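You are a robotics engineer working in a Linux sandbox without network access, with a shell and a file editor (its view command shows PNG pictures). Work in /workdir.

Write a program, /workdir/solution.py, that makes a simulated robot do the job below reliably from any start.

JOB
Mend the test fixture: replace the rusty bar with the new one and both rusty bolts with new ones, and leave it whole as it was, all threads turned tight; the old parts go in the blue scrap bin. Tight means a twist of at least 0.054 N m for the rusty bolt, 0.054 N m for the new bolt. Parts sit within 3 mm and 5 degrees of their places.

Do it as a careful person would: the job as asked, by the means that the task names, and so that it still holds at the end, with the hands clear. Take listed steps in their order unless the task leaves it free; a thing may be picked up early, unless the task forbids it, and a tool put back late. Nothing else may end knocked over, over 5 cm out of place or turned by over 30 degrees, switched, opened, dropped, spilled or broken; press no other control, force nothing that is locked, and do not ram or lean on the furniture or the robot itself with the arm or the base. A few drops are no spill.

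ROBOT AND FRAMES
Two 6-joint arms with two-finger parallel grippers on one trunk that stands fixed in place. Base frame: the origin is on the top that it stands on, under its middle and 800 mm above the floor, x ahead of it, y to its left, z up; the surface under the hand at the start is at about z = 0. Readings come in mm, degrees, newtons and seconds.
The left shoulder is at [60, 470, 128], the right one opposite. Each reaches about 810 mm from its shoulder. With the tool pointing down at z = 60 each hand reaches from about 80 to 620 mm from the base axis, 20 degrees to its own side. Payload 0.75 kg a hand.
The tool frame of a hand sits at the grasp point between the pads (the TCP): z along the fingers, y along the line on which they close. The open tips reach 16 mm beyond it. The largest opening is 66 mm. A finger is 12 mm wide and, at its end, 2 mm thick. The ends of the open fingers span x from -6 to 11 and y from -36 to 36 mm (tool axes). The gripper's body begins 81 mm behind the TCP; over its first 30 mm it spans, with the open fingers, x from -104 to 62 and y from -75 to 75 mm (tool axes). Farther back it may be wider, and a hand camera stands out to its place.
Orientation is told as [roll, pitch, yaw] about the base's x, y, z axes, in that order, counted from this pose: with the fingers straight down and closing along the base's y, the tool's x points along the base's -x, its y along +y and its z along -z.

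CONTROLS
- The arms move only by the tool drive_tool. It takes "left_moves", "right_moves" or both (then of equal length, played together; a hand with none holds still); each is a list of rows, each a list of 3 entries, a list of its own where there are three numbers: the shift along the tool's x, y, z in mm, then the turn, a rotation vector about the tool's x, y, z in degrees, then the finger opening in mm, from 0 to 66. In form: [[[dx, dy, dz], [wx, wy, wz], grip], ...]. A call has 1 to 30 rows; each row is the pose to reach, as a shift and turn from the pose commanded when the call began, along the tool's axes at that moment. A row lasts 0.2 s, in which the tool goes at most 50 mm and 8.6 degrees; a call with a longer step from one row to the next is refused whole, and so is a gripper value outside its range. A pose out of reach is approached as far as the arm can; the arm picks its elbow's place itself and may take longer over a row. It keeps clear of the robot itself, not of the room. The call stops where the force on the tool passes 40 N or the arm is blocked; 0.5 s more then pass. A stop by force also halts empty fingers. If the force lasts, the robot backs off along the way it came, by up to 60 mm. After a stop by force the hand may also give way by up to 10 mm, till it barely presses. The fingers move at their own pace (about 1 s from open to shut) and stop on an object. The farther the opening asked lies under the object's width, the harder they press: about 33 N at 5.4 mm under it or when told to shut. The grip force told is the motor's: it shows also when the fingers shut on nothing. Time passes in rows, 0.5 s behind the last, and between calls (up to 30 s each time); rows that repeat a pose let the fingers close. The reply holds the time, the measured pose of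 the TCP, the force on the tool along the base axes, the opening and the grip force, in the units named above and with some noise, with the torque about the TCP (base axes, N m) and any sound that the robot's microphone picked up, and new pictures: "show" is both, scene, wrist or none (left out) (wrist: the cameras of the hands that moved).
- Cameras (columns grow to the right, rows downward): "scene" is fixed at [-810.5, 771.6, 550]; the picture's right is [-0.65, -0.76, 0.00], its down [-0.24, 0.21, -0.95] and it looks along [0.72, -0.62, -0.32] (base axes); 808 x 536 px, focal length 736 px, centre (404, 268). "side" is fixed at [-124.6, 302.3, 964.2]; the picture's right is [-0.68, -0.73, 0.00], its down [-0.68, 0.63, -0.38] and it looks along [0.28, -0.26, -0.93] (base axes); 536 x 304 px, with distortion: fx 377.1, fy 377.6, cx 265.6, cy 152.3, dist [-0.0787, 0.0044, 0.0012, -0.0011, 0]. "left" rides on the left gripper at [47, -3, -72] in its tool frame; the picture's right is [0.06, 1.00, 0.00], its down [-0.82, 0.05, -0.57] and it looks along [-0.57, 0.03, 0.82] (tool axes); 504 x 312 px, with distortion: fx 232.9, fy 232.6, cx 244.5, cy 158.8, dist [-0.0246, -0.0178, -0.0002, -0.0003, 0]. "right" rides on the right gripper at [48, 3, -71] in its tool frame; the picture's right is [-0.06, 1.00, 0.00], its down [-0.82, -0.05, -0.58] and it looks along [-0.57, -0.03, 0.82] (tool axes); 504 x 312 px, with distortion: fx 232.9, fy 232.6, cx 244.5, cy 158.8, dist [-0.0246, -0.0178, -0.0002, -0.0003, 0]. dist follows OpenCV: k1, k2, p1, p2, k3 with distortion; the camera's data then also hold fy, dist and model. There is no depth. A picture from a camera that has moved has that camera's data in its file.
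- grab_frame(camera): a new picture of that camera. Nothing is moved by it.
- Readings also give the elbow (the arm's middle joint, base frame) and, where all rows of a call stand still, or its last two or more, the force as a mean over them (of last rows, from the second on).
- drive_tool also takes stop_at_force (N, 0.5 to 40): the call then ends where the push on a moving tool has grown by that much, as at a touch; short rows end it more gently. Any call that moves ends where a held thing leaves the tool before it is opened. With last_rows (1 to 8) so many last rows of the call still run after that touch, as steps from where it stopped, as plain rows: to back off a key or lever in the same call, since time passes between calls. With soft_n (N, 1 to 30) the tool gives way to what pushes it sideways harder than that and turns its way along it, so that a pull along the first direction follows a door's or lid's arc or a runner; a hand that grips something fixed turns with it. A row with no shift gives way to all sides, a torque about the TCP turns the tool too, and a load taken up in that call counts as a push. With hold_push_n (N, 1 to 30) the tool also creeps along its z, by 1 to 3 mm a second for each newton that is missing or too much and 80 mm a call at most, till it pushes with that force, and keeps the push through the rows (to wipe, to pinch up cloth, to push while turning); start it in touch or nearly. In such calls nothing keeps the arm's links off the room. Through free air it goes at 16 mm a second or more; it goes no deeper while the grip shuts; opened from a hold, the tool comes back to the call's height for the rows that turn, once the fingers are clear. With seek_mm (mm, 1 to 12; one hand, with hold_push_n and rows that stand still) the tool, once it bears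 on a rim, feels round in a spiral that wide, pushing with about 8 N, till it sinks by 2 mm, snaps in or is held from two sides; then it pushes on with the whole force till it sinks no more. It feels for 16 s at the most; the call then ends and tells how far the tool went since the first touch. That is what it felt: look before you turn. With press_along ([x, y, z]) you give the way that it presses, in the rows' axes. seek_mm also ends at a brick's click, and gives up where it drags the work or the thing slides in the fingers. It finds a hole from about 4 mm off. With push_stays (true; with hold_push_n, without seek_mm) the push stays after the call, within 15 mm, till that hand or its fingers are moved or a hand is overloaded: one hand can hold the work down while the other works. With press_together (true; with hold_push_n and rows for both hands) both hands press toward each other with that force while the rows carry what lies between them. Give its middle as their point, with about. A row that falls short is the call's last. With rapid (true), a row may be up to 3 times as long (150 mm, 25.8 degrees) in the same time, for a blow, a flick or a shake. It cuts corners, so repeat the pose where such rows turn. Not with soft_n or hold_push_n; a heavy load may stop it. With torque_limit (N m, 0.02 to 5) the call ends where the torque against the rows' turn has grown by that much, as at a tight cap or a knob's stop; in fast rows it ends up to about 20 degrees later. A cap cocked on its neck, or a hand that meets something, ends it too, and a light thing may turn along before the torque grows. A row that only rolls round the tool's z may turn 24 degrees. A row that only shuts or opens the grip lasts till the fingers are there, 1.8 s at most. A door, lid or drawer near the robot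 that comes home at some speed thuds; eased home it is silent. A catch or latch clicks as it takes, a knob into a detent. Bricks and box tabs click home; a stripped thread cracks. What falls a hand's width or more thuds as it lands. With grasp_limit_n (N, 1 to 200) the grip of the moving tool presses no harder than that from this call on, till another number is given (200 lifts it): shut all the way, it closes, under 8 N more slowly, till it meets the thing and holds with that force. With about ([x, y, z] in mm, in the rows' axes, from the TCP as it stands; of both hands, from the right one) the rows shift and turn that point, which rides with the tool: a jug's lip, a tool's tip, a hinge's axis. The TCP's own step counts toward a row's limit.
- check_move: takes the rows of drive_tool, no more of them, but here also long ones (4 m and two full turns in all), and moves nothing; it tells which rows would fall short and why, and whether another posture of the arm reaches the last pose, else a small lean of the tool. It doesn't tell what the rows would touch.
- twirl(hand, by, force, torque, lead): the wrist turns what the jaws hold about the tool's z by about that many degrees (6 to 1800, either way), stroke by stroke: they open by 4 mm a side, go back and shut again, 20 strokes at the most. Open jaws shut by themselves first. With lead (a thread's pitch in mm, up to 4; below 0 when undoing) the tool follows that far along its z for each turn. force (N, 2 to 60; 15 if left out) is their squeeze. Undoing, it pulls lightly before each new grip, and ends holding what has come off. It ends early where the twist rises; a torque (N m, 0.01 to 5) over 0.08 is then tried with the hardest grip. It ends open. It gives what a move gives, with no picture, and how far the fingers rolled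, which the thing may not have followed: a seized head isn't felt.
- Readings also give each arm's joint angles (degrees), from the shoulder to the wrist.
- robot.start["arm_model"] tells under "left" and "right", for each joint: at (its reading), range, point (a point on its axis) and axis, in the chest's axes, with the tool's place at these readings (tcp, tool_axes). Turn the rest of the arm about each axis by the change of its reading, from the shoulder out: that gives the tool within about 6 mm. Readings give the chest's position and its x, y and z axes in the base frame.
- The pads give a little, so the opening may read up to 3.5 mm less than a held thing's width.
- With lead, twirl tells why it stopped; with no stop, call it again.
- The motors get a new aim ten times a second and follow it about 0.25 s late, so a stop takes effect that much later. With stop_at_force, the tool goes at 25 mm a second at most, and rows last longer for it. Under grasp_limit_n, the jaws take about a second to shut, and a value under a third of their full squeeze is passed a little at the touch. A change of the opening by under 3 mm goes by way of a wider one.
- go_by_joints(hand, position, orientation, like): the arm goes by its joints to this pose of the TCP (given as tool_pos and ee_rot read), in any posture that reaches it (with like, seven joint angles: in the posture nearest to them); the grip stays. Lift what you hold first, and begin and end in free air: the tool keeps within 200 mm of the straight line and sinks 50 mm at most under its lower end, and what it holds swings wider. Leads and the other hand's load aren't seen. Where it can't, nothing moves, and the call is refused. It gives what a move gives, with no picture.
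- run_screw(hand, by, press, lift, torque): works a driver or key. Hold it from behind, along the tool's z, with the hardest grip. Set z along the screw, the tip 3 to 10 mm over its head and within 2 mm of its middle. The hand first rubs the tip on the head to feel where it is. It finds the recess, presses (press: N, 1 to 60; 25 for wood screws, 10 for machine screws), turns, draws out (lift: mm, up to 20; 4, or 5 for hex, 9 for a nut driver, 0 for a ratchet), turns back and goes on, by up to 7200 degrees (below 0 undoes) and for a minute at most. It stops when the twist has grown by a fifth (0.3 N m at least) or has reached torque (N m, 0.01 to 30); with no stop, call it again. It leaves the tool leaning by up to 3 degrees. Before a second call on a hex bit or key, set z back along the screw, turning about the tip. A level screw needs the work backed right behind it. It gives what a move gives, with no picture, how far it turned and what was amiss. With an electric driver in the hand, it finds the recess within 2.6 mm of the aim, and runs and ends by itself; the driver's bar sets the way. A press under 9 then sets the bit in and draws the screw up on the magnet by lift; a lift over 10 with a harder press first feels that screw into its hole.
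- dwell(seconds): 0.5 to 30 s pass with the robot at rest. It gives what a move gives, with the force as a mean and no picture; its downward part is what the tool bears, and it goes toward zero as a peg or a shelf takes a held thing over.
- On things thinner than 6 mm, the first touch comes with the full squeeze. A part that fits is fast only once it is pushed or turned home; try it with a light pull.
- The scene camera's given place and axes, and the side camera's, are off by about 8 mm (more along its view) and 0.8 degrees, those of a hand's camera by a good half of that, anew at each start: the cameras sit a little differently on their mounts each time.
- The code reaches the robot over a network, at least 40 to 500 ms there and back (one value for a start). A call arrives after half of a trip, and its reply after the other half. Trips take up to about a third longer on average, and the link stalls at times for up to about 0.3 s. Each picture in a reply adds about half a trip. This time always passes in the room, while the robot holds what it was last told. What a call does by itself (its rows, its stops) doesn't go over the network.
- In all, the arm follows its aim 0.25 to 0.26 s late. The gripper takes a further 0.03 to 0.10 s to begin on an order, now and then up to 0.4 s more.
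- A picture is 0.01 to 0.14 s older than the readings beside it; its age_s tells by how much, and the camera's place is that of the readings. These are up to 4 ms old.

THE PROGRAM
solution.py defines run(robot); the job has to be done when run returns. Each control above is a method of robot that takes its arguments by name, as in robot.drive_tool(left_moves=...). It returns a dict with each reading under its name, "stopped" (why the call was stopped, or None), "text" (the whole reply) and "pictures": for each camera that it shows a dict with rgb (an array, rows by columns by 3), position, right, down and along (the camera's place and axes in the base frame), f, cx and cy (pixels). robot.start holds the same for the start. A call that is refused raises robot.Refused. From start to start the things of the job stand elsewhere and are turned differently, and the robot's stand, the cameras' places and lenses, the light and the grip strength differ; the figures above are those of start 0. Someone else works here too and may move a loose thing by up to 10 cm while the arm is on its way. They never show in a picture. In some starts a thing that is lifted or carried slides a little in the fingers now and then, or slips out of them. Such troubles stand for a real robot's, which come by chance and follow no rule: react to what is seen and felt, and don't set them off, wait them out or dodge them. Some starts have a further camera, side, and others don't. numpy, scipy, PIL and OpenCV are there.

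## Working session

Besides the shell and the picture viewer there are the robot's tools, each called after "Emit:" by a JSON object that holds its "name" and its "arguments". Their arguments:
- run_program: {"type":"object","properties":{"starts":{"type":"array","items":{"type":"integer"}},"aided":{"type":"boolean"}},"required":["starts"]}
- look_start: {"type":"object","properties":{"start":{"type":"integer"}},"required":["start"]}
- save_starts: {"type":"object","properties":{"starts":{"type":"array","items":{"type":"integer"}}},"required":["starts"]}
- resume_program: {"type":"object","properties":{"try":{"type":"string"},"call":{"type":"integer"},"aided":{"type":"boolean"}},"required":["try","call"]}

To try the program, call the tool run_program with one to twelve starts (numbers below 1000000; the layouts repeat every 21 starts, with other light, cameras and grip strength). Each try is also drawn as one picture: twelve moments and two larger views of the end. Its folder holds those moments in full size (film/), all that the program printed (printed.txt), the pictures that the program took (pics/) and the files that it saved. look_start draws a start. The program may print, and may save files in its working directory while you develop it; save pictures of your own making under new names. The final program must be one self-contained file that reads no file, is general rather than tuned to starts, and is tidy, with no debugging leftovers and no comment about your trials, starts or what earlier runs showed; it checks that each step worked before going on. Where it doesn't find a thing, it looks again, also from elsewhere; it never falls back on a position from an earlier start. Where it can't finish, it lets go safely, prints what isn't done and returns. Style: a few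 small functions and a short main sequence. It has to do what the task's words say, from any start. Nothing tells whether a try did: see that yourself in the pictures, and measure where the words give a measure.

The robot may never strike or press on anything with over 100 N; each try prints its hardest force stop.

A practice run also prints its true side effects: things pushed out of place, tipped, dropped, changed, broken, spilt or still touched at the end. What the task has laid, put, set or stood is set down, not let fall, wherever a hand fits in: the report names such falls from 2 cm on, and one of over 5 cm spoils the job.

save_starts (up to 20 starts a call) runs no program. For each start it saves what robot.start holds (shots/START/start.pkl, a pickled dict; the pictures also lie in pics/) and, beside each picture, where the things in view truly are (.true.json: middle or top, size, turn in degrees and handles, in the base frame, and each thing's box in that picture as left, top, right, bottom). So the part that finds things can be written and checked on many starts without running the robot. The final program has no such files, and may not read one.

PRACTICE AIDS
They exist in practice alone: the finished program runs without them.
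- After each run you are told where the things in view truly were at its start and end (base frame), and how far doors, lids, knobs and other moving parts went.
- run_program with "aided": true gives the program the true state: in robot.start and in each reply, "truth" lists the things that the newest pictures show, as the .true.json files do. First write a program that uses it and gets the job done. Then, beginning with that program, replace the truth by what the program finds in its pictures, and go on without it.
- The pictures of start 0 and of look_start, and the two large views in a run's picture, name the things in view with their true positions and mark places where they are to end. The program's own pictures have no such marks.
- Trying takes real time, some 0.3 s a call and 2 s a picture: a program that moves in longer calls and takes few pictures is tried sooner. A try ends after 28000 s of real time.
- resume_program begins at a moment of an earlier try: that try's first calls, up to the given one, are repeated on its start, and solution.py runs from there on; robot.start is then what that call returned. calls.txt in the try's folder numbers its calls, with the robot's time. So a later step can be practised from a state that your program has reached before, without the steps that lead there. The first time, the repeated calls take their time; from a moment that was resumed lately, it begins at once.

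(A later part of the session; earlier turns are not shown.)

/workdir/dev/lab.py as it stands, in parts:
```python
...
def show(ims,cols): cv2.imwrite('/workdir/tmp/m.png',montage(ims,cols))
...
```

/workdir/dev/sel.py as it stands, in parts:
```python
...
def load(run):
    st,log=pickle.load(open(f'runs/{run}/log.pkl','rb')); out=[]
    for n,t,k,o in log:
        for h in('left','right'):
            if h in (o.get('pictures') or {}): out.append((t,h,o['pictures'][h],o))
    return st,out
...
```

```bash
cd /workdir && cat src/e_arm.py src/g_bench.py
```

```text
# ---------------------------------------------------------------- the arms

class Arm:
    """One arm. It is steered in joint angles, so that each joint's offset and friction can be made up for."""

    JOINTS = [0, 1, 3, 4, 5, 6]

    def __init__(self, robot, side, belief):
        self.robot, self.side, self.belief = robot, side, belief
        self.sign = 1 if side == "left" else -1
        model, chest = robot.start["arm_model"][side], np.array(robot.start["chest position"])
        self.axes, self.points, self.zero, self.limits = (
            np.array(model[key], float)[self.JOINTS] for key in ("axis", "point", "at", "range"))
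        self.points += chest
        self.zero_pose = pose(model["tcp"] + chest, Rotation.from_matrix(np.transpose(model["tool_axes"])).as_matrix())
        self.friction = np.array([0.08, 0.65, 0.42, 0.12, 0.14, 0.17])
        self.offsets = np.zeros(6)
        belief.add(self, [0.7, 0.7, 0.7, 1.5, 1.5, 3.0])
        self.read(robot.start)
        self.command, self.grip = self.q.copy(), min(66, self.opening)
        self.mount = inv(self.fk(self.q)[0]) @ told_camera(robot.start["pictures"][side])

    def correct(self, change):
        self.offsets = self.offsets + change

    @property
    def pose(self):
        return self.fk(self.q + self.offsets)[0]

    def fk(self, q):
        """The tool's pose at these joint angles, and its Jacobian."""
        T, axes, points = np.eye(4), [], []
        for axis, point, angle in zip(unit(self.axes), self.points, q - self.zero):
            axes.append(T[:3, :3] @ axis)
            points.append(apply(T, point))
            R = rot(axis * angle)
            T = T @ pose(point - R @ point, R)
        T = T @ self.zero_pose
        return T, np.c_[np.radians(np.cross(axes, T[:3, 3] - np.array(points))), axes].T

    def ik(self, target, q):
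        """Joint angles near q that give this pose; None where there are none."""
        for _ in range(40):
            T, J = self.fk(q)
            step = np.linalg.solve(J.T @ J + 1e-4 * np.eye(6), J.T @ gap(target, T))
            q = q + step * min(1, 20 / (abs(step).max() + 1e-9))
            if abs(step).max() < 1e-3:
                return wrap(q)

    def read(self, reply):
        self.reply = reply
        position, angles, joints, self.opening, force, torque = (reply[f"{self.side}_{key}"] for key in (
            "tool_pos", "ee_rot", "joint angles", "opening", "contact_force", "torque"))
        read = pose(position, Rotation.from_euler("xyz", angles, degrees=True).as_matrix() @ DOWN_POSE)
        self.q = self.ik(read, np.array(joints)[self.JOINTS])
        self.force, self.torque = np.array(force), np.array(torque)

    def send(self, path, **options):
        """Commands these joint angles, one set for each row. Gives the reason of a stop, if any."""
        for first in range(0, len(path), 30):
            steps = [inv(self.fk(self.command)[0]) @ self.fk(q)[0] for q in path[first:first + 30]]
            rows = [[T[:3, 3].round(3).tolist(), rotvec(T).round(3).tolist(), float(self.grip)] for T in steps]
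            self.read(self.robot.drive_tool(**{self.side + "_moves": rows}, **options))
            if self.reply["stopped"]:
                self.command = self.q.copy()
                return self.reply["stopped"]
            self.command = np.array(path[first:first + 30][-1])

    def reach(self, target):
        """Joint angles for a pose that keep away from the joints' ends and the awkward postures, or None."""
        q = self.ik(target, np.array([60.0, 0, 90, 0, 80, 0]))
        if q is not None and (abs(q - self.limits.mean(1)) < np.ptp(self.limits, axis=1) / 2 - 5).all():
            return q if q[2] > 38 and q[4] > 20 and abs(q[3]) < 110 else None

    def line(self, target, speed):
        """Joint angles, one set for each row, that take the tool straight to a pose."""
        start = self.q + self.offsets
        way = self.ik(target, start) - start
        ends = self.pose[:3, 3], target[:3, 3]
        rates = [self.fk(start + way * share)[1] @ way for share in (0, 0.5, 1)]
        count = int(np.ceil(max(max(norm(v[:3]) / (0.2 * speed), norm(v[3:]) / 6.5) for v in rates) + 1e-6))
        path = []
        for share in np.arange(1, count + 1) / count:
            q = start + way * share
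            straight = self.ik(pose(ends[0] + (ends[1] - ends[0]) * share, self.fk(q)[0][:3, :3]), q)
            path.append(q if straight is None else straight)
        return np.array(path) - self.offsets

    def go(self, target, speed=160, learn=True, **options):
        """Moves to a pose, leading each joint by its friction, and ends with no strain in the joints."""
        start, path, sense, rows = self.q, self.line(target, speed), np.zeros(6), []
        turned = start
        for q in path:
            moving = abs(q - turned) > 0.03
            sense, turned = np.where(moving, np.sign(q - turned), sense), np.where(moving, q, turned)
            rows.append(q + sense * self.friction)
        stop = self.send(rows + rows[-1:] * 2 + [path[-1]], **options)
        self.belief.loosen(self, np.sqrt(abs(path[-1] - start)) * 0.02 + [0.01, 0.03, 0.03, 0.08, 0.08, 0.08])
        if learn and not stop:
            miss = np.clip(self.q - path[-1], -0.4, 0.4) * abs(sense)
            self.friction = np.clip(self.friction - 0.25 * sense * miss, 0.03, 1.2)
            self.command += 0.25 * miss
        return stop

    def settle(self, target, within=0.6):
        """Goes to a pose and corrects until the tool is there."""
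        self.go(target)
        for _ in range(4):
            miss = gap(target, self.pose)
            if norm(miss[:3]) < within and norm(miss[3:]) < 0.6:
                break
            self.go(nudge(self.pose, miss * np.repeat([1, norm(miss[3:]) > 0.5], 3)))

    def set_grip(self, opening, force=200):
        self.grip = opening
        self.send([self.command], grasp_limit_n=force)
        return self.opening

    def roll(self, angle, advance=0.0, rate=22.5, **options):
        """Turns the tool about its own axis while it advances along it."""
        count = int(np.ceil(abs(angle) / rate))
        rows = [[[0, 0, advance * i / count], [0, 0, angle * i / count], float(self.grip)] for i in range(1, count + 1)]
        self.read(self.robot.drive_tool(**{self.side + "_moves": rows}, **options))
        goal = self.fk(self.command)[0] @ pose((0, 0, advance), rot((0, 0, angle)))
        self.command = self.q.copy() if self.reply["stopped"] else self.ik(goal, self.q)
        return self.reply["stopped"]

    def look(self):
        q = self.q
        view = View(self.robot.grab_frame(camera=self.side)["pictures"][self.side], self,
                    lambda change: self.fk(q + self.offsets + change)[0] @ self.mount)
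        view.clear &= 1 - view.mask(fingers(self.opening), self.mount, 3)
        return view
# ---------------------------------------------------------------- the bench and what is on it

CARRY_HEIGHT = 150
LEVEL = np.array([1, 1, 0.02, 0.02, 0.02, 1])


class GiveUp(Exception):
    pass


def looking_at(arm, point, R, distance):
    """The tool's pose, turned as R, that shows this point from that far: between open fingertips, beyond shut ones."""
    way = rot((0, -12 if arm.grip == 0 else -24, 0))[:, 2]
    return pose(point - R @ (arm.mount[:3, 3] + distance * way), R)


class Bench:
    def __init__(self, robot):
        self.robot, self.belief, self.things = robot, Belief(), []
        self.left, self.right = (Arm(robot, side, self.belief) for side in ("left", "right"))
        self.busy = None

    def add(self, name, solids, T, spread):
        self.things.append(self.belief.add(Body(name, solids, T), spread))
        return self.things[-1]

    def others(self, thing):
        near = [other for other in self.things if other is not thing and norm(gap(other.place, thing.place)[:3]) < 220]
        return [piece for other in near for piece in other.pieces(thing.place)]

    def crowding(self, poses, opening, but=()):
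        """A cost for how near the hand comes to things at these poses."""
        obstacles = SURROUNDINGS + [piece for thing in self.things if thing not in but for piece in thing.pieces()]
        parts, cost = hand(opening), 0
        wire = np.concatenate([part.wire() for part in parts])
        for T in poses:
            for obstacle in obstacles:
                corners = apply(inv(T), obstacle.points)
                depth = max(obstacle.depth(apply(T, wire)).max(), *(part.depth(corners).max() for part in parts))
                cost += max(0, depth + 10) ** 2 * (0.2 if obstacle.kind in ("bench", "far side") else 1)
        return cost

    def travel(self, arm, target):
        """Brings an arm to a pose by way of the carrying height, with the other arm out of its way."""
        if self.busy not in (None, arm):
            self.park(self.busy)
        self.busy = arm
        here, way = arm.pose, gap(target, arm.pose)
        if norm(way[:2]) > 30 or norm(way[3:]) > 40:
            if here[2, 3] < CARRY_HEIGHT - 5:
                arm.go(raised(here, CARRY_HEIGHT - here[2, 3]))
            if target[2, 3] < CARRY_HEIGHT - 5:
                arm.go(raised(target, CARRY_HEIGHT - target[2, 3]))
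        arm.go(target)

    def park(self, arm):
        self.busy = arm
        self.travel(arm, pose((150, 310 * arm.sign, 230), facing(0)))
        self.busy = None

    def measure(self, thing, view, spread=0, search=6):
        """Corrects a thing's pose from a picture. False if it isn't seen near where it was thought to be."""
        self.belief.loosen(thing, spread)
        among = self.others(thing)
        seen_from = thing.holder.mount if thing.holder else view.camera
        shifts = [np.r_[x, y, 0, 0, 0, 0] for x in np.arange(-search, search + 1, 1.5) for y in np.arange(-search, search + 1, 1.5)]
        outline = Outline(thing.solids, view, inv(thing.pose) @ seen_from, among=among)
        places = np.stack([view.pixels(outline.X, inv(nudge(thing.pose, shift)) @ seen_from) for shift in shifts], 1)
        share, length, adopt = self.belief.fit(thing, view, among, shifts[outline.match(places).argmax()])
        if share > 0.35 and length > 10:
            adopt()
            return True
        return False
```

```bash
cd /workdir && cat src/h_job.py dev/e8.py dev/harness.py dev/mk.py
```

```text
# ---------------------------------------------------------------- picking and placing

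def grasps(thing):
    """The tool's poses, in the thing's frame, by which it can be held; each with a cost."""
    if "bolt" in thing.name:
        options = [(yaw, pitch, cost) for yaw in range(0, 360, 60) for pitch, cost in ((25, 0), (52, 60), (65, 90))]
    else:
        options = [(yaw, pitch, cost) for yaw in (-90, 90) for pitch, cost in ((25, 0), (0, 10), (45, 40), (-20, 40))]
    return [(pose(R=facing(yaw, pitch)) @ pose(-PAD), cost) for yaw, pitch, cost in options]


def width(thing):
    return 17 if "bolt" in thing.name else 26


def best_place(bench, arm, thing, held, places):
    """Of these places for a held thing, the one that suits the arm best, with its cost."""
    options = []
    for place in places:
        tool = place @ inv(held)
        q = arm.reach(tool)
        if q is not None and arm.reach(raised(tool, 55)) is not None:
            options.append((abs(q[5]) * 0.3 + abs(q[3]) * 0.3 + bench.crowding([tool], 30, [thing, bench.fixture]), place))
    return min(options, key=lambda option: option[0], default=(np.inf, None))


def plan_grasp(bench, thing, places):
    options = []
    for arm in (bench.left, bench.right):
        for grasp, cost in grasps(thing):
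            tool = thing.place @ grasp
            looks = [looking_at(arm, thing.place[:3, 3], tool[:3, :3], distance) for distance in (150, 230)]
            if tool[2, 2] < -0.5 and all(arm.reach(T) is not None for T in [tool, *looks]):
                q = arm.reach(tool)
                cost += bench.crowding([tool, *looks], width(thing) + 18, [thing]) + abs(q[5]) * 0.1 + abs(q[3]) * 0.3
                options.append((cost + max(0, 70 - q[2]) + best_place(bench, arm, thing, inv(grasp), places)[0], arm, grasp))
    cost, arm, grasp = min(options, key=lambda option: option[0], default=(np.inf, None, None))
    if cost > 1500:
        raise GiveUp(f"there is no room to take hold of the {thing.name}")
    return arm, grasp


def close_on(bench, arm, thing):
    """Shuts the fingers on a thing. From then on it is taken to ride with the tool."""
    if abs(arm.set_grip(0) - width(thing)) > 4:
        return False
    held = inv(arm.pose) @ thing.place
    thing.holder = arm
    bench.belief.reset(thing, nudge(held, np.r_[0, -held[1, 3], 0, 0, 0, 0]), [1.5, 0.4, 1.5, 1.5, 3, 2])
    return True


def let_go(bench, thing, by=12):
    arm, place = thing.holder, thing.place
    thing.holder = None
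    bench.belief.reset(thing, place, [2, 2, 2, 3, 3, 3])
    arm.set_grip(width(thing) + by)
    arm.go(raised(arm.pose, 30), speed=80, learn=False)


def pick(bench, thing, places):
    for distance in (230, 150):
        arm, grasp = plan_grasp(bench, thing, places)
        arm.grip = 66
        bench.travel(arm, looking_at(arm, thing.place[:3, 3], (thing.place @ grasp)[:3, :3], distance))
        bench.measure(thing, arm.look(), 2 * LEVEL, 9)
    arm, grasp = plan_grasp(bench, thing, places)
    arm.grip = width(thing) + 18
    arm.go(raised(thing.place @ grasp, 25))
    bench.measure(thing, arm.look(), LEVEL)
    arm.go(thing.place @ grasp, speed=60)
    if not close_on(bench, arm, thing):
        raise GiveUp("missed")
    arm.go(raised(arm.pose, 30), speed=60)
    bench.measure(thing, arm.look(), search=3)


def scrap(bench, thing, spot):
    """Sets a held thing down at a spot on the floor of the bin."""
    arm = thing.holder
    bench.travel(arm, looking_at(arm, apply(bench.bin.place, (0, 0, 40)), facing(60), 270))
    view = arm.look()
    bench.measure(bench.bin, view, 2 * LEVEL, 9)
    bench.measure(thing, view, 1, 3)
    tool = spot(bench.bin.place) @ inv(thing.pose)
    arm.go(raised(tool, 125))
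    arm.go(raised(tool, 12), speed=80, learn=False)
    arm.go(tool, speed=30, learn=False)
    let_go(bench, thing, 6)
    arm.go(raised(arm.pose, 90))
    bench.things.remove(thing)


# ---------------------------------------------------------------- bolts

def over_head(bench, arm, hole, turn=0, height=0, centred=False):
    """The tool's pose for turning the bolt in a hole: on its axis, or with the head in the middle of the pads."""
    head = apply(bench.bar.place, (0, hole, BAR_HALF + HEAD + height))
    yaw = heading(bench.fixture.place[:3, 0]) + turn
    return pose(head, facing(yaw)) @ pose((-PAD[0] * centred, 0, -13.5))


def inspect(bench, arm, near=None):
    """Looks at the fixture along its length and measures it and its bar."""
    R = bench.fixture.place[:3, :3] @ facing(-90 * arm.sign, 0 if arm is bench.right else 20)
    arm.grip = 66
    bench.travel(arm, looking_at(arm, apply(bench.fixture.place, (0, 0, 50)), R, 230))
    return measure_fixture(bench, arm.look())


def measure_fixture(bench, view):
    before = bench.fixture.place
    seen = bench.measure(bench.fixture, view, 0.7 * LEVEL)
    return seen and (bench.bar is None or bench.measure(bench.bar, view, 0.5 * LEVEL, 3))


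def approach_head(bench, arm, hole):
    inspect(bench, arm)
    bench.travel(arm, over_head(bench, arm, hole, 90, 30))
    measure_fixture(bench, arm.look())
    arm.grip = 30
    arm.go(over_head(bench, arm, hole, 90), speed=60)


def stroke(bench, arm, hole, sense):
    """Turns a bolt half a turn, in (sense 1) or out (-1). True if it resisted."""
    start = 30 + 90 * sense
    arm.roll(wrap(heading(-arm.pose[:3, 0]) - heading(bench.fixture.place[:3, 0]) - 30) + 30 - start + 1e-3)
    miss = gap(over_head(bench, arm, hole, start), arm.pose)
    if norm(miss[:3]) > 1.2:
        arm.go(nudge(arm.pose, miss * [1, 1, 1, 0, 0, 0]))
    arm.set_grip(0, 15)
    stop = arm.roll(180 * sense, torque_limit=0.1 if sense > 0 else 0.4)
    arm.set_grip(30)
    return bool(stop) and "torque" in stop


def wrench(bench, arm, hole, angle, **options):
    """Turns a bolt slowly, with its head in the middle of the pads."""
    arm.settle(over_head(bench, arm, hole, 90 + angle / 2, centred=True), 1.0)
    arm.set_grip(0, 18)
    return arm.go(over_head(bench, arm, hole, 90 - angle / 2, centred=True), speed=2, learn=False, **options)


def unscrew(bench, bolt, hole):
    arm = bench.right
    approach_head(bench, arm, hole)
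    wrench(bench, arm, hole, -60)
    arm.set_grip(30)
    for _ in range(11):
        stroke(bench, arm, hole, -1)
    arm.go(over_head(bench, arm, hole, 60, 5, True))
    arm.set_grip(0, 15)
    arm.go(over_head(bench, arm, hole, 90, 9, True), learn=False)
    bolt.pose = pose(apply(arm.pose, PAD), bench.bar.place[:3, :3])
    close_on(bench, arm, bolt)
    arm.go(raised(arm.pose, 50), speed=40, learn=False)


def screw(bench, bolt, hole):
    arm = bench.right
    approach_head(bench, arm, hole)
    for count in range(16):
        if stroke(bench, arm, hole, 1):
            break
    stop = wrench(bench, arm, hole, 70, torque_limit=0.13)
    arm.set_grip(30)
    arm.go(raised(arm.pose, 40))


def seat_bar(bench, bar):
    arm = bar.holder
    seats = lambda: [bench.fixture.place @ SEAT @ flat(0, 0, 0, yaw) for yaw in (0, 180)]
    tool = lambda: best_place(bench, arm, bar, bar.pose, seats())[1] @ inv(bar.pose)
    for height in (55, 20):
        bench.travel(arm, raised(tool(), height))
        view = arm.look()
        bench.measure(bar, view, 0.5, 3)
        bench.measure(bench.fixture, view, 0.7 * LEVEL)
    arm.go(raised(tool(), 12), speed=40)
    arm.settle(raised(tool(), 7))
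    arm.go(raised(tool(), -2), speed=20, learn=False)
    let_go(bench, bar)
    bench.bar = bar
    bench.belief.reset(bar, bench.fixture.place @ SEAT, [1.5, 1.5, 1, 1, 2, 1.5])
    inspect(bench, arm)


def over_hole(bench, hole):
    mouth = apply(bench.bar.place, (0, hole, BAR_HALF + TIP))
    return [pose(mouth, rot((0, 0, yaw))) for yaw in range(0, 360, 30)]


def insert(bench, bolt, hole):
    arm = bolt.holder
    R = best_place(bench, arm, bolt, bolt.pose, over_hole(bench, hole))[1][:3, :3]
    tool = lambda height: raised(pose(over_hole(bench, hole)[0][:3, 3], R), height) @ inv(bolt.pose)
    bench.travel(arm, tool(30))
    for attempt in range(8):
        for height in (30, 7)[attempt > 0:]:
            arm.go(tool(height), speed=60)
            view = arm.look()
            bench.measure(bolt, view, 0.5, 3)
            measure_fixture(bench, view)
        arm.settle(tool(3))
        arm.go(tool(-5), speed=15, learn=False)
        if gap(arm.pose, tool(-5))[2] < 2.5:
            break
        arm.go(raised(arm.pose, 5), learn=False)
    arm.go(raised(arm.pose, -19), speed=25, learn=False)
    let_go(bench, bolt)
for _n in 'pick scrap unscrew screw seat_bar insert wrench inspect'.split(): globals()[_n]=traced(globals()[_n])
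stroke=traced(stroke,False)
def main(robot):
    b=Bench(robot); M=MOUNTS[tuple(robot.start['pictures']['scene']['position'].round(0).tolist())]; T={}
    for A in(b.left,b.right): A.mount=nudge(NOM[A.side],np.array(M[A.side]))
    TAG.append('survey'); b.park(b.right)
    for A in(b.left,b.right):
        for y in(300,220,140,60):
            b.travel(A,pose((130,y*A.sign,230),facing(-90*A.sign))); A.look()
    TAG.pop()
    for o in [robot.start]+[l[3] for l in LOG]:
        for t in o.get('truth',[]):
            if 'centre' in t: T.setdefault(t['name'],{})[tuple(np.round(np.array(t['centre'])/4))]=t
    def known(name,solids,spread,dz=0,z=None,dyaw=-90):
        out=[]
        for t in T[name].values():
            if all(norm(np.subtract(t['centre'][:2],o.pose[:2,3]))>8 for o in out):
                out.append(b.add(name,solids,flat(*t['centre'][:2],t['centre'][2]+dz if z is None else z,t['yaw']+dyaw),spread))
                if name=='new bar' and t['tilt']: b.belief.loosen(out[-1],[0,0,3,10,10,0])
        return out
    b.fixture,=known('test fixture',FIXTURE,3*LEVEL,z=0,dyaw=90); b.bar,=known('rusty bar',bar_shape('rust'),3*LEVEL,dyaw=90)
    b.bin,=known('blue scrap bin',BIN,3*LEVEL,z=0,dyaw=0); known('spares board',BOARD,3*LEVEL,z=0,dyaw=90)
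    bar,=known('new bar',bar_shape('brass'),3*LEVEL); new=known('new bolt',bolt_shape('steel'),[3,3,.5,.5,.5,8],17,dyaw=90)
    old=[b.add('rusty bolt',[post(10.5,-HEAD,HEAD,'hidden')],b.bar.pose@flat(0,y,16.5,0),0) for y in HOLES]
    for bolt,hole,x in zip(old,HOLES,(-24,24)):
        unscrew(b,bolt,hole); bolt.solids=bolt_shape('rust')
        scrap(b,bolt,lambda B:B@flat(x,-38,3+TIP,90))
    TAG.append('oldbar'); A=b.right; inspect(b,A); grasp=pose(R=facing(90))@pose(-PAD); A.grip=44
    b.travel(A,raised(b.bar.place@grasp,30)); measure_fixture(b,A.look()); A.go(b.bar.place@grasp,speed=60); old,b.bar=b.bar,None
    note(close_on(b,A,old)); A.go(raised(A.pose,30),speed=60); b.measure(old,A.look(),search=3); TAG.pop()
    scrap(b,old,lambda B:B@flat(0,5,3+BAR_HALF,0))
    inspect(b,b.right); inspect(b,b.left)
    pick(b,bar,[b.fixture.place@SEAT@flat(0,0,0,y) for y in(0,180)]); seat_bar(b,bar)
    for bolt,hole in zip(new,HOLES):
        pick(b,bolt,over_hole(b,hole)); insert(b,bolt,hole)
        bolt.solids=[post(10.5,-11,HEAD,'hidden')]; bolt.pose=b.bar.pose@flat(0,hole,24,0)
    for bolt,hole in zip(new,HOLES): screw(b,bolt,hole)
    inspect(b,b.right); b.park(b.right)
import pickle,traceback,io,builtins,functools,time
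np.set_printoptions(suppress=True,linewidth=170,precision=2)
OUT=io.StringIO(); LOG=[]; TAG=[]; FITS=[]; LAST={}
def note(*a): builtins.print(f"{LAST.get('t',0):6.1f} {len(LOG):4d}",*a,file=OUT)
class Spy:
    def __init__(s,robot,extra={}):
        s.r=robot; s.start={**extra,**robot.start}; s.Refused=robot.Refused; LAST.update(robot.start)
    def __getattr__(s,name):
        def f(**k):
            o=getattr(s.r,name)(**k); LOG.append((name,'/'.join(TAG),k,o)); LAST.update(o)
            odd=[l[:110] for l in o['text'].split('\n') if any(w in l for w in('sound','hear','crack','stopped','short','thud'))]
            if odd: note('  !',TAG[-1:] ,odd)
            return o
        return f
def things(name,o=None): return [(t['centre'],t.get('yaw'),t.get('tilt')) for t in (o or LAST).get('truth',[]) if t['name']==name and 'centre' in t]
def traced(f,loud=True):
    @functools.wraps(f)
    def g(*a,**k):
        TAG.append(f.__name__)
        if loud: note('>',f.__name__,*[getattr(x,'name',getattr(x,'side',x)) for x in a[1:] if isinstance(x,(Body,Arm,int,float,str))])
        try: r=f(*a,**k)
        finally: TAG.pop()
        return r
    return g
_fit=Belief.fit
def fit(self,thing,view,among=(),*a,**k):
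    share,n,adopt=_fit(self,thing,view,among,*a,**k); A=view.owner
    rec=dict(name=thing.name,pic=getattr(view,'index',None),tag='/'.join(TAG),share=share,n=n,held=bool(thing.holder),solids=[(s.points,s.kind) for s in thing.solids],among=[(s.points,s.kind) for s in among],before=inv(thing.pose)@(A.mount if thing.holder else view.camera)); FITS.append(rec)
    def ad():
        rel=lambda:thing.pose if thing.holder else inv(A.fk(view.q+A.offsets)[0])@thing.pose
        b=rel(); adopt(); rec['after']=inv(thing.pose)@(A.mount if thing.holder else view.camera)
        tr=sorted(things(thing.name,view.reply),key=lambda t:norm(np.subtract(t[0],thing.place[:3,3])))
        note(f'    fit {thing.name}{" held" if thing.holder else ""} {share:.2f}/{n} moved',gap(rel(),b).round(1),'at',thing.place[:3,3].round(1),round(heading(thing.place[:3,1])),round(angle_between(thing.place[:3,2],UP),1),*tr[:1])
    if share<=.35: note(f'    poor {thing.name} {share:.2f}/{n}')
    return share,n,ad
Belief.fit=fit
_look=Arm.look
def look(self):
    v=_look(self); v.q=self.q; v.index=len(LOG)-1; v.reply=LOG[-1][3]; return v
Arm.look=look
def say(A,tag='',target=None):
    note('   ',tag,A.pose[:3,3].round(1) if target is None else gap(A.pose,target).round(1),'F',A.force.round(1),'Tz',A.torque[2],'op',A.opening)
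_go=Arm.go
def go(self,target,*a,**k):
    r=_go(self,target,*a,**k); e=gap(self.pose,target)
    if not k.get('learn',True) or norm(e[:3])>3: say(self,'go',target)
    return r
Arm.go=go
def run(robot):
    try: main(Spy(robot,EXTRA))
    except Exception: traceback.print_exc(file=OUT)
    finally: pickle.dump((robot.start,LOG),open('log.pkl','wb')); pickle.dump(FITS,open('fits.pkl','wb')); open('out.txt','w').write(OUT.getvalue())
import pickle,sys,glob,numpy as np
g,N,V=pickle.load(open('/workdir/tmp/finger.pkl','rb'))
s=''.join(open(f).read()+'\n\n' for f in sorted(glob.glob('/workdir/src/*.py'))+['/workdir/dev/harness.py',sys.argv[1]])
key=lambda n:tuple(pickle.load(open(f'/workdir/shots/{n}/start.pkl','rb'))['pictures']['scene']['position'].round(0).tolist())
s+='\nEXTRA={}\nNOM={'+','.join(f"'{h}':np.array({N[h].round(4).tolist()})" for h in('left','right'))+'}\n'
s+='MOUNTS='+repr({key(n):{h:V[(n,h)].round(2).tolist() for h in('left','right')} for n in range(40)})+'\n'
open('/workdir/solution.py','w').write(s)
```

```bash
cd /workdir && cat dev/lab.py dev/t4.py dev/t8.py dev/t15.py dev/mont.py dev/sel.py; ls runs runs/013_start0 | head -50
```

```text
import sys,pickle,json,glob,time,os
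sys.path.insert(0,'/workdir/dev')
from mont import montage
for _f in sorted(glob.glob('/workdir/src/*.py')): exec(compile(open(_f).read(),_f,'exec'))
np.set_printoptions(suppress=True,linewidth=170,precision=2)
_g,_N,_V=pickle.load(open('/workdir/tmp/finger.pkl','rb'))
def tool(x,y,z,yaw,pitch=0): return pose((x,y,z),rot((0,0,yaw))@rot((0,pitch,0))@DOWN_POSE)
def shot(n): return pickle.load(open(f'/workdir/shots/{n}/start.pkl','rb'))
class Fake:
    def __init__(s,start): s.start=start; s.pic=None
    def grab_frame(s,camera): return {'pictures':{camera:s.pic}}
def arms(n):
    B=Belief(); rb=Fake(shot(n)); A={h:Arm(rb,h,B) for h in('left','right')}
    for h in A: A[h].mount=nudge(_N[h],_V[(n,h)])
    return B,A
def views(run,A):
    st,L=pickle.load(open(f'/workdir/runs/{run}/log.pkl','rb')); last=st; out=[]
    for name,tag,k,o in L:
        if 'right_tool_pos' in o: last=o
        for h in A:
            if h in (o.get('pictures') or {}):
                A[h].read(last); A[h].robot.pic=o['pictures'][h]; v=A[h].look(); v.tag=tag; v.side=h; v.truth=o.get('truth'); v.q=A[h].q; v.opening=A[h].opening; out.append(v)
    return out
def tpose(v): return v.owner.fk(v.q+v.owner.offsets)[0]
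def draw(view,o=None,Z=2,box=None,text=''):
    x0,y0,x1,y1=box or (0,0,view.rgb.shape[1],view.rgb.shape[0])
    im=cv2.resize(np.ascontiguousarray(view.rgb[y0:y1,x0:x1,::-1]).astype(np.uint8),None,fx=Z,fy=Z,interpolation=cv2.INTER_CUBIC)
    for oo in ([] if o is None else o if isinstance(o,list) else [o]):
      for u,w,sh,seen in zip(oo.u,oo.weight,oo.shift,oo.seen):
        if seen: cv2.circle(im,tuple(int(a) for a in np.clip((u-[x0,y0]+.5)*Z,-1e4,1e4)),1 if Z>2 else 0,(0,255,0) if w>.25 and abs(sh)<.9 else (255,0,255) if w>.25 else (255,200,0),-1)
    cv2.putText(im,text,(3,14),0,.5,(0,0,255),1)
    return im
def outline(thing,v,among=()): return Outline(thing.solids,v,inv(thing.pose)@v.camera,among=among).snap(2)
def coarse(thing,v,R=9,among=()):
    cam=lambda x,C=v.camera:inv(nudge(thing.pose,x))@C
    o=Outline(thing.solids,v,cam(np.zeros(6)),among=among)
    xs=[np.r_[a,b,0,0,0,c] for a in np.arange(-R,R+.1,1.5) for b in np.arange(-R,R+.1,1.5) for c in ((-3,0,3) if R>9 else (0,))]
    return xs[o.match(np.stack([v.pixels(o.X,cam(x)) for x in xs],1)).argmax()]
def show(ims,cols): cv2.imwrite('/workdir/tmp/m.png',montage(ims,cols))
def truth(s,name):
    out={}
    for f in glob.glob(f'/workdir/shots/{s%21}/pics/*.true.json')+glob.glob(f'/workdir/shots/{s%21+21}/pics/*.true.json'):
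        for t in json.load(open(f))['things']:
            if t['name']==name and 'centre' in t: out[tuple(np.round(np.array(t['centre'])/8))]=t
    L=[]
    for t in out.values():
        if all(norm(np.subtract(t['centre'],u['centre']))>8 for u in L): L.append(t)
    return L
from lib import *
from fit0 import profiles,normals
data={}
for s in (0,2,3,4,6,13):
    st,L=load(f'005_start{s}')
    for t,h,p,o in L:
        if t=='finger' and o[h+'_opening']>20: data.setdefault((s,h),[]).append((p,o[h+'_opening'],inv(toolT(o,h))@camT(p)))
for s in range(40):
    d=pickle.load(open(f'shots/{s}/start.pkl','rb'))
    for h in('left','right'): data.setdefault((s,h),[]).append((d['pictures'][h],d[h+'_opening'],inv(toolT(d,h))@camT(d['pictures'][h])))
for h in('left','right'):
    Ms=np.array([v[2] for k in data if k[1]==h for v in data[k]]); print(h,Ms.mean(0).round(4)[:3].tolist(),Ms[:,:3,3].std(0))
NOM={h:np.mean([v[2] for k in data if k[1]==h for v in data[k]],0) for h in('left','right')}
g=np.array([[14,16,-10],[6.5,2,16],[-4,0,16],[-14,1,-30.]])
def model(g,o):
    X=[];Tn=[];N=[]
    for sg in(-1,1):
        Q=g+[0,o/2,0]; Q=Q*[1,sg,1]
        for i,(n,a,b) in enumerate([(16,0.05,.93),(8,.15,.85),(30,0.04,.95)]):
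            t=np.linspace(a,b,n)[:,None]; X.append(Q[i]+(Q[i+1]-Q[i])*t); Tn.append(np.tile(unit(Q[i+1]-Q[i]),(n,1))); N.append(np.tile([[1,0,1],[0,-sg,1],[-.3,-sg,0]][i],(n,1)))
    return np.concatenate(X),np.concatenate(Tn),np.concatenate(N)
def meas(p,M,o,L):
    X,Tn,N=model(g,o); u,n=normals(p,M,X,Tn,N); s,pr=profiles(p['rgb'].astype(np.float32),u,n,L+1); f=pr.max(-1)
    gr=f[:,4:]-f[:,:-4]; s=s[2:-2]; sc=gr*(f[:,:-4]<110)*np.exp(-.5*(s/L)**2); k=sc.argmax(1).clip(1,len(s)-2); i=np.arange(len(k))
    a,b,c=gr[i,k-1],gr[i,k],gr[i,k+1]; off=s[k]+.5*np.clip(.5*(a-c)/np.minimum(a-2*b+c,-1e-6),-1,1)
    return u+n*off[:,None],n,(b>25)&(u[:,1]<308)
V={}
W=1/np.array([4,4,4,.5,.5,.5])
def fitone(k,spans):
    for L in spans:
        m=[meas(p,nudge(NOM[k[1]],V[k]),o,L) for p,o,_ in data[k]]
        r=least_squares(lambda v:np.r_[np.concatenate([((proj(p,nudge(NOM[k[1]],v),model(g,o)[0])-q)*n).sum(1)[ok] for (p,o,_),(q,n,ok) in zip(data[k],m)]),v*W*.5],V[k],loss='soft_l1',f_scale=L/8); V[k]=r.x
    return m,r
for k in data:
    p,o,_=data[k][0]; X,Tn,N=model(g,o); u,n=normals(p,NOM[k[1]],X,Tn,N); im=cv2.GaussianBlur(np.minimum(p['rgb'].max(-1),130).astype(np.float32),(0,0),2); gx,gy=cv2.Sobel(im,cv2.CV_32F,1,0),cv2.Sobel(im,cv2.CV_32F,0,1)
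    best=[]
    for side in(slice(0,54),slice(54,108)):
        b=(-1e9,)
        for dx in range(-30,31,1):
            for dy in range(-30,31,2):
                x=(u[side,0]+dx).astype(int);y=(u[side,1]+dy).astype(int).clip(0,311); sc=(gx[y,x]*n[side,0]+gy[y,x]*n[side,1]).sum()
                if sc>b[0]: b=(sc,dx,dy)
        best.append(np.tile(b[1:],(54,1)))
    V[k]=least_squares(lambda v:np.r_[(proj(p,nudge(NOM[k[1]],v),X)-u-np.concatenate(best)).ravel()*.2,v*W],np.zeros(6)).x
    fitone(k,(8,5,3))
for it in range(6):
    H=np.zeros((12,12));b=np.zeros(12); med=[]
    for k in data:
        m,r=fitone(k,(3,))
        def f(z):
            return np.r_[np.concatenate([((proj(p,nudge(NOM[k[1]],z[12:]),model(z[:12].reshape(4,3),o)[0])-q)*n).sum(1)[ok] for (p,o,_),(q,n,ok) in zip(data[k],m)]),z[12:]*W*.5]
        z=np.r_[g.ravel(),V[k]]; r0=f(z); J=np.array([(f(z+1e-3*e)-r0)/1e-3 for e in np.eye(18)]).T; w=1/np.sqrt(1+(r0/.4)**2); w[-6:]=1; med.append(np.median(abs(r0)))
        A=J.T@(J*w[:,None]); c=J.T@(w*r0); S=A[:12,12:]@inv(A[12:,12:]); H+=A[:12,:12]-S@A[12:,:12]; b+=c[:12]-S@c[12:]
    H+=np.diag([.01,.01,1e4,.01,.01,.01,.01,.01,.01,.01,.01,1e4]); g=g-np.linalg.solve(H,b).reshape(4,3); print(g.ravel(),np.median(med),np.max(med))
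for k in data: fitone(k,(3,))
A=np.array(list(V.values())); print('mean',A.mean(0),'std',A.std(0)); print(np.c_[A[:12],np.linalg.norm(A[:12,:3],axis=1)])
ims=[]
for k in [(0,'left'),(3,'right')]:
  for p,o,_ in data[k][:3]:
    im=cv2.resize(np.ascontiguousarray(p['rgb'][70:,110:380,::-1]),None,fx=2,fy=2,interpolation=cv2.INTER_CUBIC)
    for u in proj(p,nudge(NOM[k[1]],V[k]),model(g,o)[0]): cv2.circle(im,tuple(int(a) for a in (u-[110,70]+.5)*2),1,(0,255,0),-1)
    ims.append(im)
cv2.imwrite('tmp/m.png',montage(ims,3)); pickle.dump((g,NOM,V),open('tmp/finger.pkl','wb'))
import sys,pickle
sys.path.insert(0,'/workdir')
exec(''.join(open('/workdir/src/'+f).read()+'\n' for f in ['a_geom.py','b_models.py','c_view.py','d_belief.py','e_arm.py']))
np.set_printoptions(suppress=True,linewidth=190,precision=2)
st,L=pickle.load(open(f'/workdir/runs/{sys.argv[1]}/log.pkl','rb')); h=sys.argv[2]
class Rb: start={**pickle.load(open('/workdir/shots/0/start.pkl','rb')),**{k:v for k,v in st.items() if k!='pictures'}}
A=Arm(Rb,h,Belief()); C=A.fk(A.q)[0]; n=0
for name,tag,k,o in L:
    if name!='drive_tool' or h+'_moves' not in k: continue
    rows=k[h+'_moves']; q0=A.q.copy(); A.read(o)
    if len(rows)>1: lead=A.ik(C@pose(rows[-2][0],rot(rows[-2][1])),A.q)
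    else: lead=A.q
    C=C@pose(rows[-1][0],rot(rows[-1][1])); c=A.ik(C,A.q); n+=1
    if int(sys.argv[3])<=n<int(sys.argv[4]): print(f"{o['t']:6.1f}",'dq',' '.join(f'{x:6.2f}' for x in A.q-q0),' lag',' '.join(f'{x:5.2f}' for x in lead-A.q),' rest',' '.join(f'{x:5.2f}' for x in c-A.q), np.round(np.array(o[h+'_joint angles'])[A.JOINTS]-A.q,2)[[1,2,4]])
from lab import *
import matplotlib; matplotlib.use('Agg'); import matplotlib.pyplot as plt
run=sys.argv[1]; st,L=pickle.load(open(f'/workdir/runs/{run}/log.pkl','rb'))
fig,ax=plt.subplots(4,2,figsize=(11,8))
for c,h in enumerate(('right','left')):
    A=Arm(Fake(st),h,Belief()); C=A.fk(A.q)[0]; D=[]
    for i,(name,tag,k,o) in enumerate(L):
        if name!='drive_tool' or h+'_moves' not in k: continue
        rows=k[h+'_moves']; q0=A.q.copy(); A.read(o); R=[C@pose(r[0],rot(r[1])) for r in rows]; C=R[-1]
        if o['stopped']: C=A.fk(A.q)[0]; continue
        if len(rows)>3 and rows[-2]==rows[-3]:
            lead=A.ik(R[-2],A.q); rest=A.ik(R[-1],A.q); D.append((o['t'],A.q-q0,lead-A.q,lead-rest,A.q,A.opening<28))
    t,dq,lag,f,q,held=(np.array(x) for x in zip(*D))
    for r,j in enumerate((0,1,2,4)):
        m=abs(dq[:,j])>.25; ax[r,c].scatter(t[m],lag[m,j],c=np.where(f[m,j]>0,'r','b'),s=np.where(held[m],30,8)); ax[r,c].scatter(t[m],f[m,j],c='k',s=3); ax[r,c].grid(); ax[r,c].set_title(f'{h} j{j}',fontsize=8)
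        if j==1: ax[r,c].plot(t,q[:,1]/50,'g-',lw=.5)
plt.tight_layout(); plt.savefig('/workdir/tmp/m.png',dpi=90)
import pickle,numpy as np,cv2,sys
def montage(ims,cols):
    h=max(i.shape[0] for i in ims); w=max(i.shape[1] for i in ims)
    rows=(len(ims)+cols-1)//cols
    M=np.zeros((rows*h,cols*w,3),np.uint8)
    for k,i in enumerate(ims):
        r,c=divmod(k,cols); M[r*h:r*h+i.shape[0],c*w:c*w+i.shape[1]]=i
    return M
if __name__=='__main__':
    cam=sys.argv[1]; ss=[int(x) for x in sys.argv[3:]]
    ims=[]
    for s in ss:
        d=pickle.load(open(f'shots/{s}/start.pkl','rb'))
        im=np.ascontiguousarray(d['pictures'][cam]['rgb'][...,::-1]); cv2.putText(im,str(s),(5,20),0,0.7,(0,0,255),2); ims.append(im)
    cv2.imwrite('tmp/m.png',montage(ims,int(sys.argv[2])))
import sys,pickle,cv2,numpy as np
sys.path.insert(0,'dev')
from mont import montage
def load(run):
    st,log=pickle.load(open(f'runs/{run}/log.pkl','rb')); out=[]
    for n,t,k,o in log:
        for h in('left','right'):
            if h in (o.get('pictures') or {}): out.append((t,h,o['pictures'][h],o))
    return st,out
if __name__=='__main__':
    ims=[]
    for a in sys.argv[2:]:
        run,tag,idx=a.split(':'); L=[x for x in load(run)[1] if x[0]==tag]
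        for i in (idx.split(',') if idx else range(len(L))):
            im=np.ascontiguousarray(L[int(i)][2]['rgb'][...,::-1]); cv2.putText(im,f'{run[4:]} {tag} {i}',(5,305),0,0.5,(0,0,255),1); ims.append(im)
    cv2.imwrite('tmp/m.png',montage(ims,int(sys.argv[1])))
runs:
002_start1
004_start0
005_start0
005_start13
005_start2
005_start3
005_start4
005_start6
006_start0
007_start0
008_start0
009_start0
010_start0
011_start0
012_start0
013_start0

runs/013_start0:
calls.txt
film
film.png
fits.pkl
log.pkl
out.txt
pics
printed.txt
solution.py
```

View /workdir/start0/pics/000_scene.png

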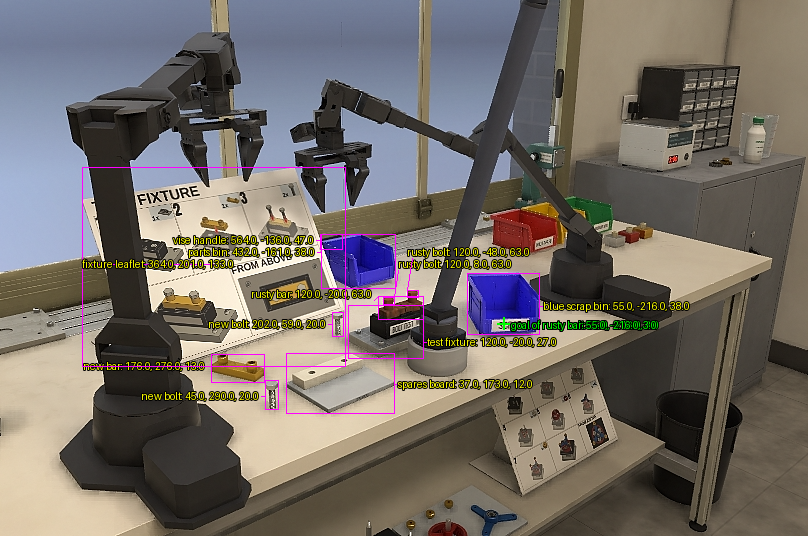

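```bash
cd /workdir && cat > dev/t16.py <<'E'
from lab import *
run=sys.argv[1]; st,L=pickle.load(open(f'/workdir/runs/{run}/log.pkl','rb'))
P=[(i,tag,h,o['pictures'][h]) for i,(name,tag,k,o) in enumerate(L) for h in('left','right') if h in (o.get('pictures') or {})]
if len(sys.argv)<4: print([(i,t,h[0]) for i,t,h,p in P]); sys.exit()
ims=[]
for i,t,h,p in P:
    if str(i) in sys.argv[3].split(','):
        im=np.ascontiguousarray(p['rgb'][...,::-1]); cv2.putText(im,f'{i} {t} {h[0]}',(5,305),0,0.5,(0,0,255),1); ims.append(im)
show(ims,int(sys.argv[2]))
E
cd dev && python t16.py 013_start0
```

```text
[(2, 'survey', 'l'), (4, 'survey', 'l'), (6, 'survey', 'l'), (8, 'survey', 'l'), (11, 'survey', 'r'), (13, 'survey', 'r'), (15, 'survey', 'r'), (17, 'survey', 'r'), (19, 'unscrew/inspect', 'r'), (21, 'unscrew', 'r'), (85, 'scrap', 'r'), (93, 'unscrew/inspect', 'r'), (96, 'unscrew', 'r'), (161, 'scrap', 'r'), (169, 'oldbar/inspect', 'r'), (172, 'oldbar', 'r'), (176, 'oldbar', 'r'), (179, 'scrap', 'r'), (187, 'inspect', 'r'), (190, 'inspect', 'l'), (192, 'pick', 'l'), (195, 'pick', 'l'), (197, 'pick', 'l'), (201, 'pick', 'l'), (205, 'seat_bar', 'l'), (207, 'seat_bar', 'l'), (215, 'seat_bar/inspect', 'l'), (218, 'pick', 'l'), (221, 'pick', 'l'), (223, 'pick', 'l'), (227, 'pick', 'l'), (231, 'insert', 'l'), (233, 'insert', 'l'), (246, 'pick', 'l'), (250, 'pick', 'l'), (252, 'pick', 'l'), (256, 'pick', 'l'), (260, 'insert', 'l'), (262, 'insert', 'l'), (271, 'insert', 'l'), (284, 'screw/inspect', 'r'), (287, 'screw', 'r'), (368, 'screw/inspect', 'r'), (371, 'screw', 'r'), (424, 'inspect', 'r')]
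```

```bash
cd /workdir/dev && python t16.py 013_start0 3 2,4,6,8,11,13,15,17,19,21,85,187
```

```text
(no output)
```

View /workdir/tmp/m.png

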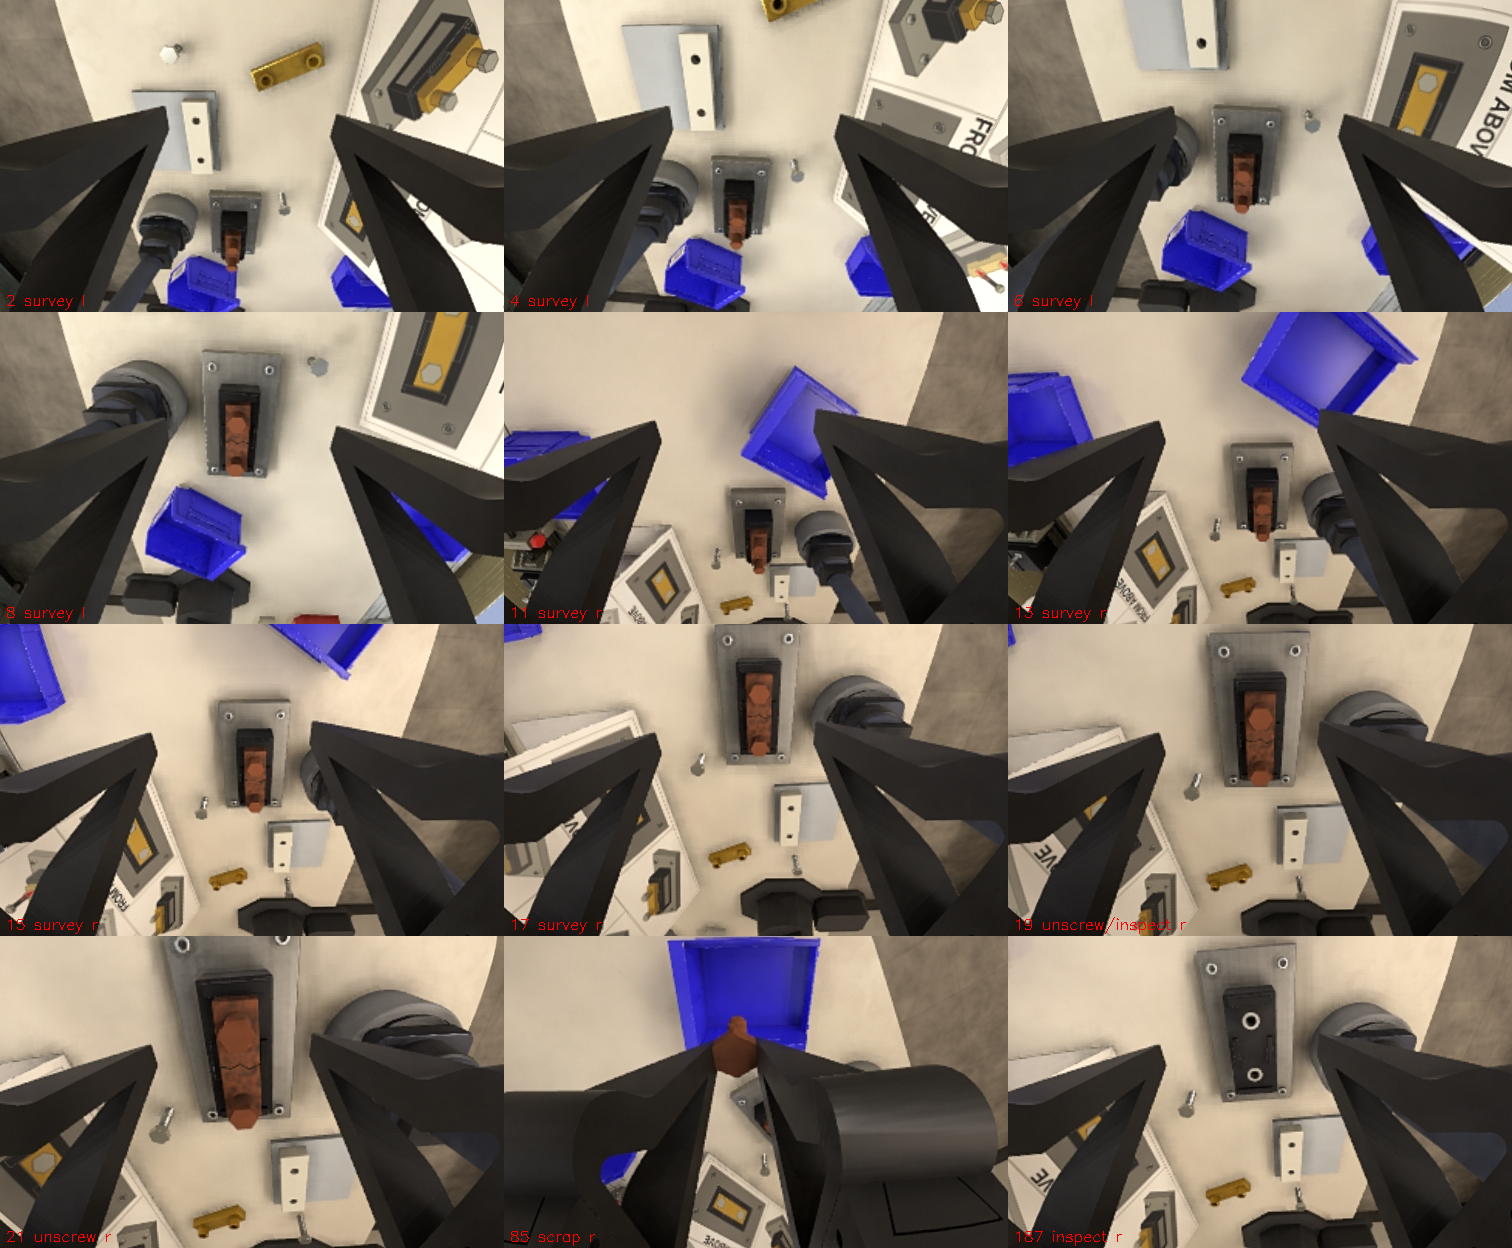

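```bash
cd /workdir/dev && python t16.py 013_start0 3 190,197,201,205,207,215,223,227,231,233,287,424
```

```text
(no output)
```

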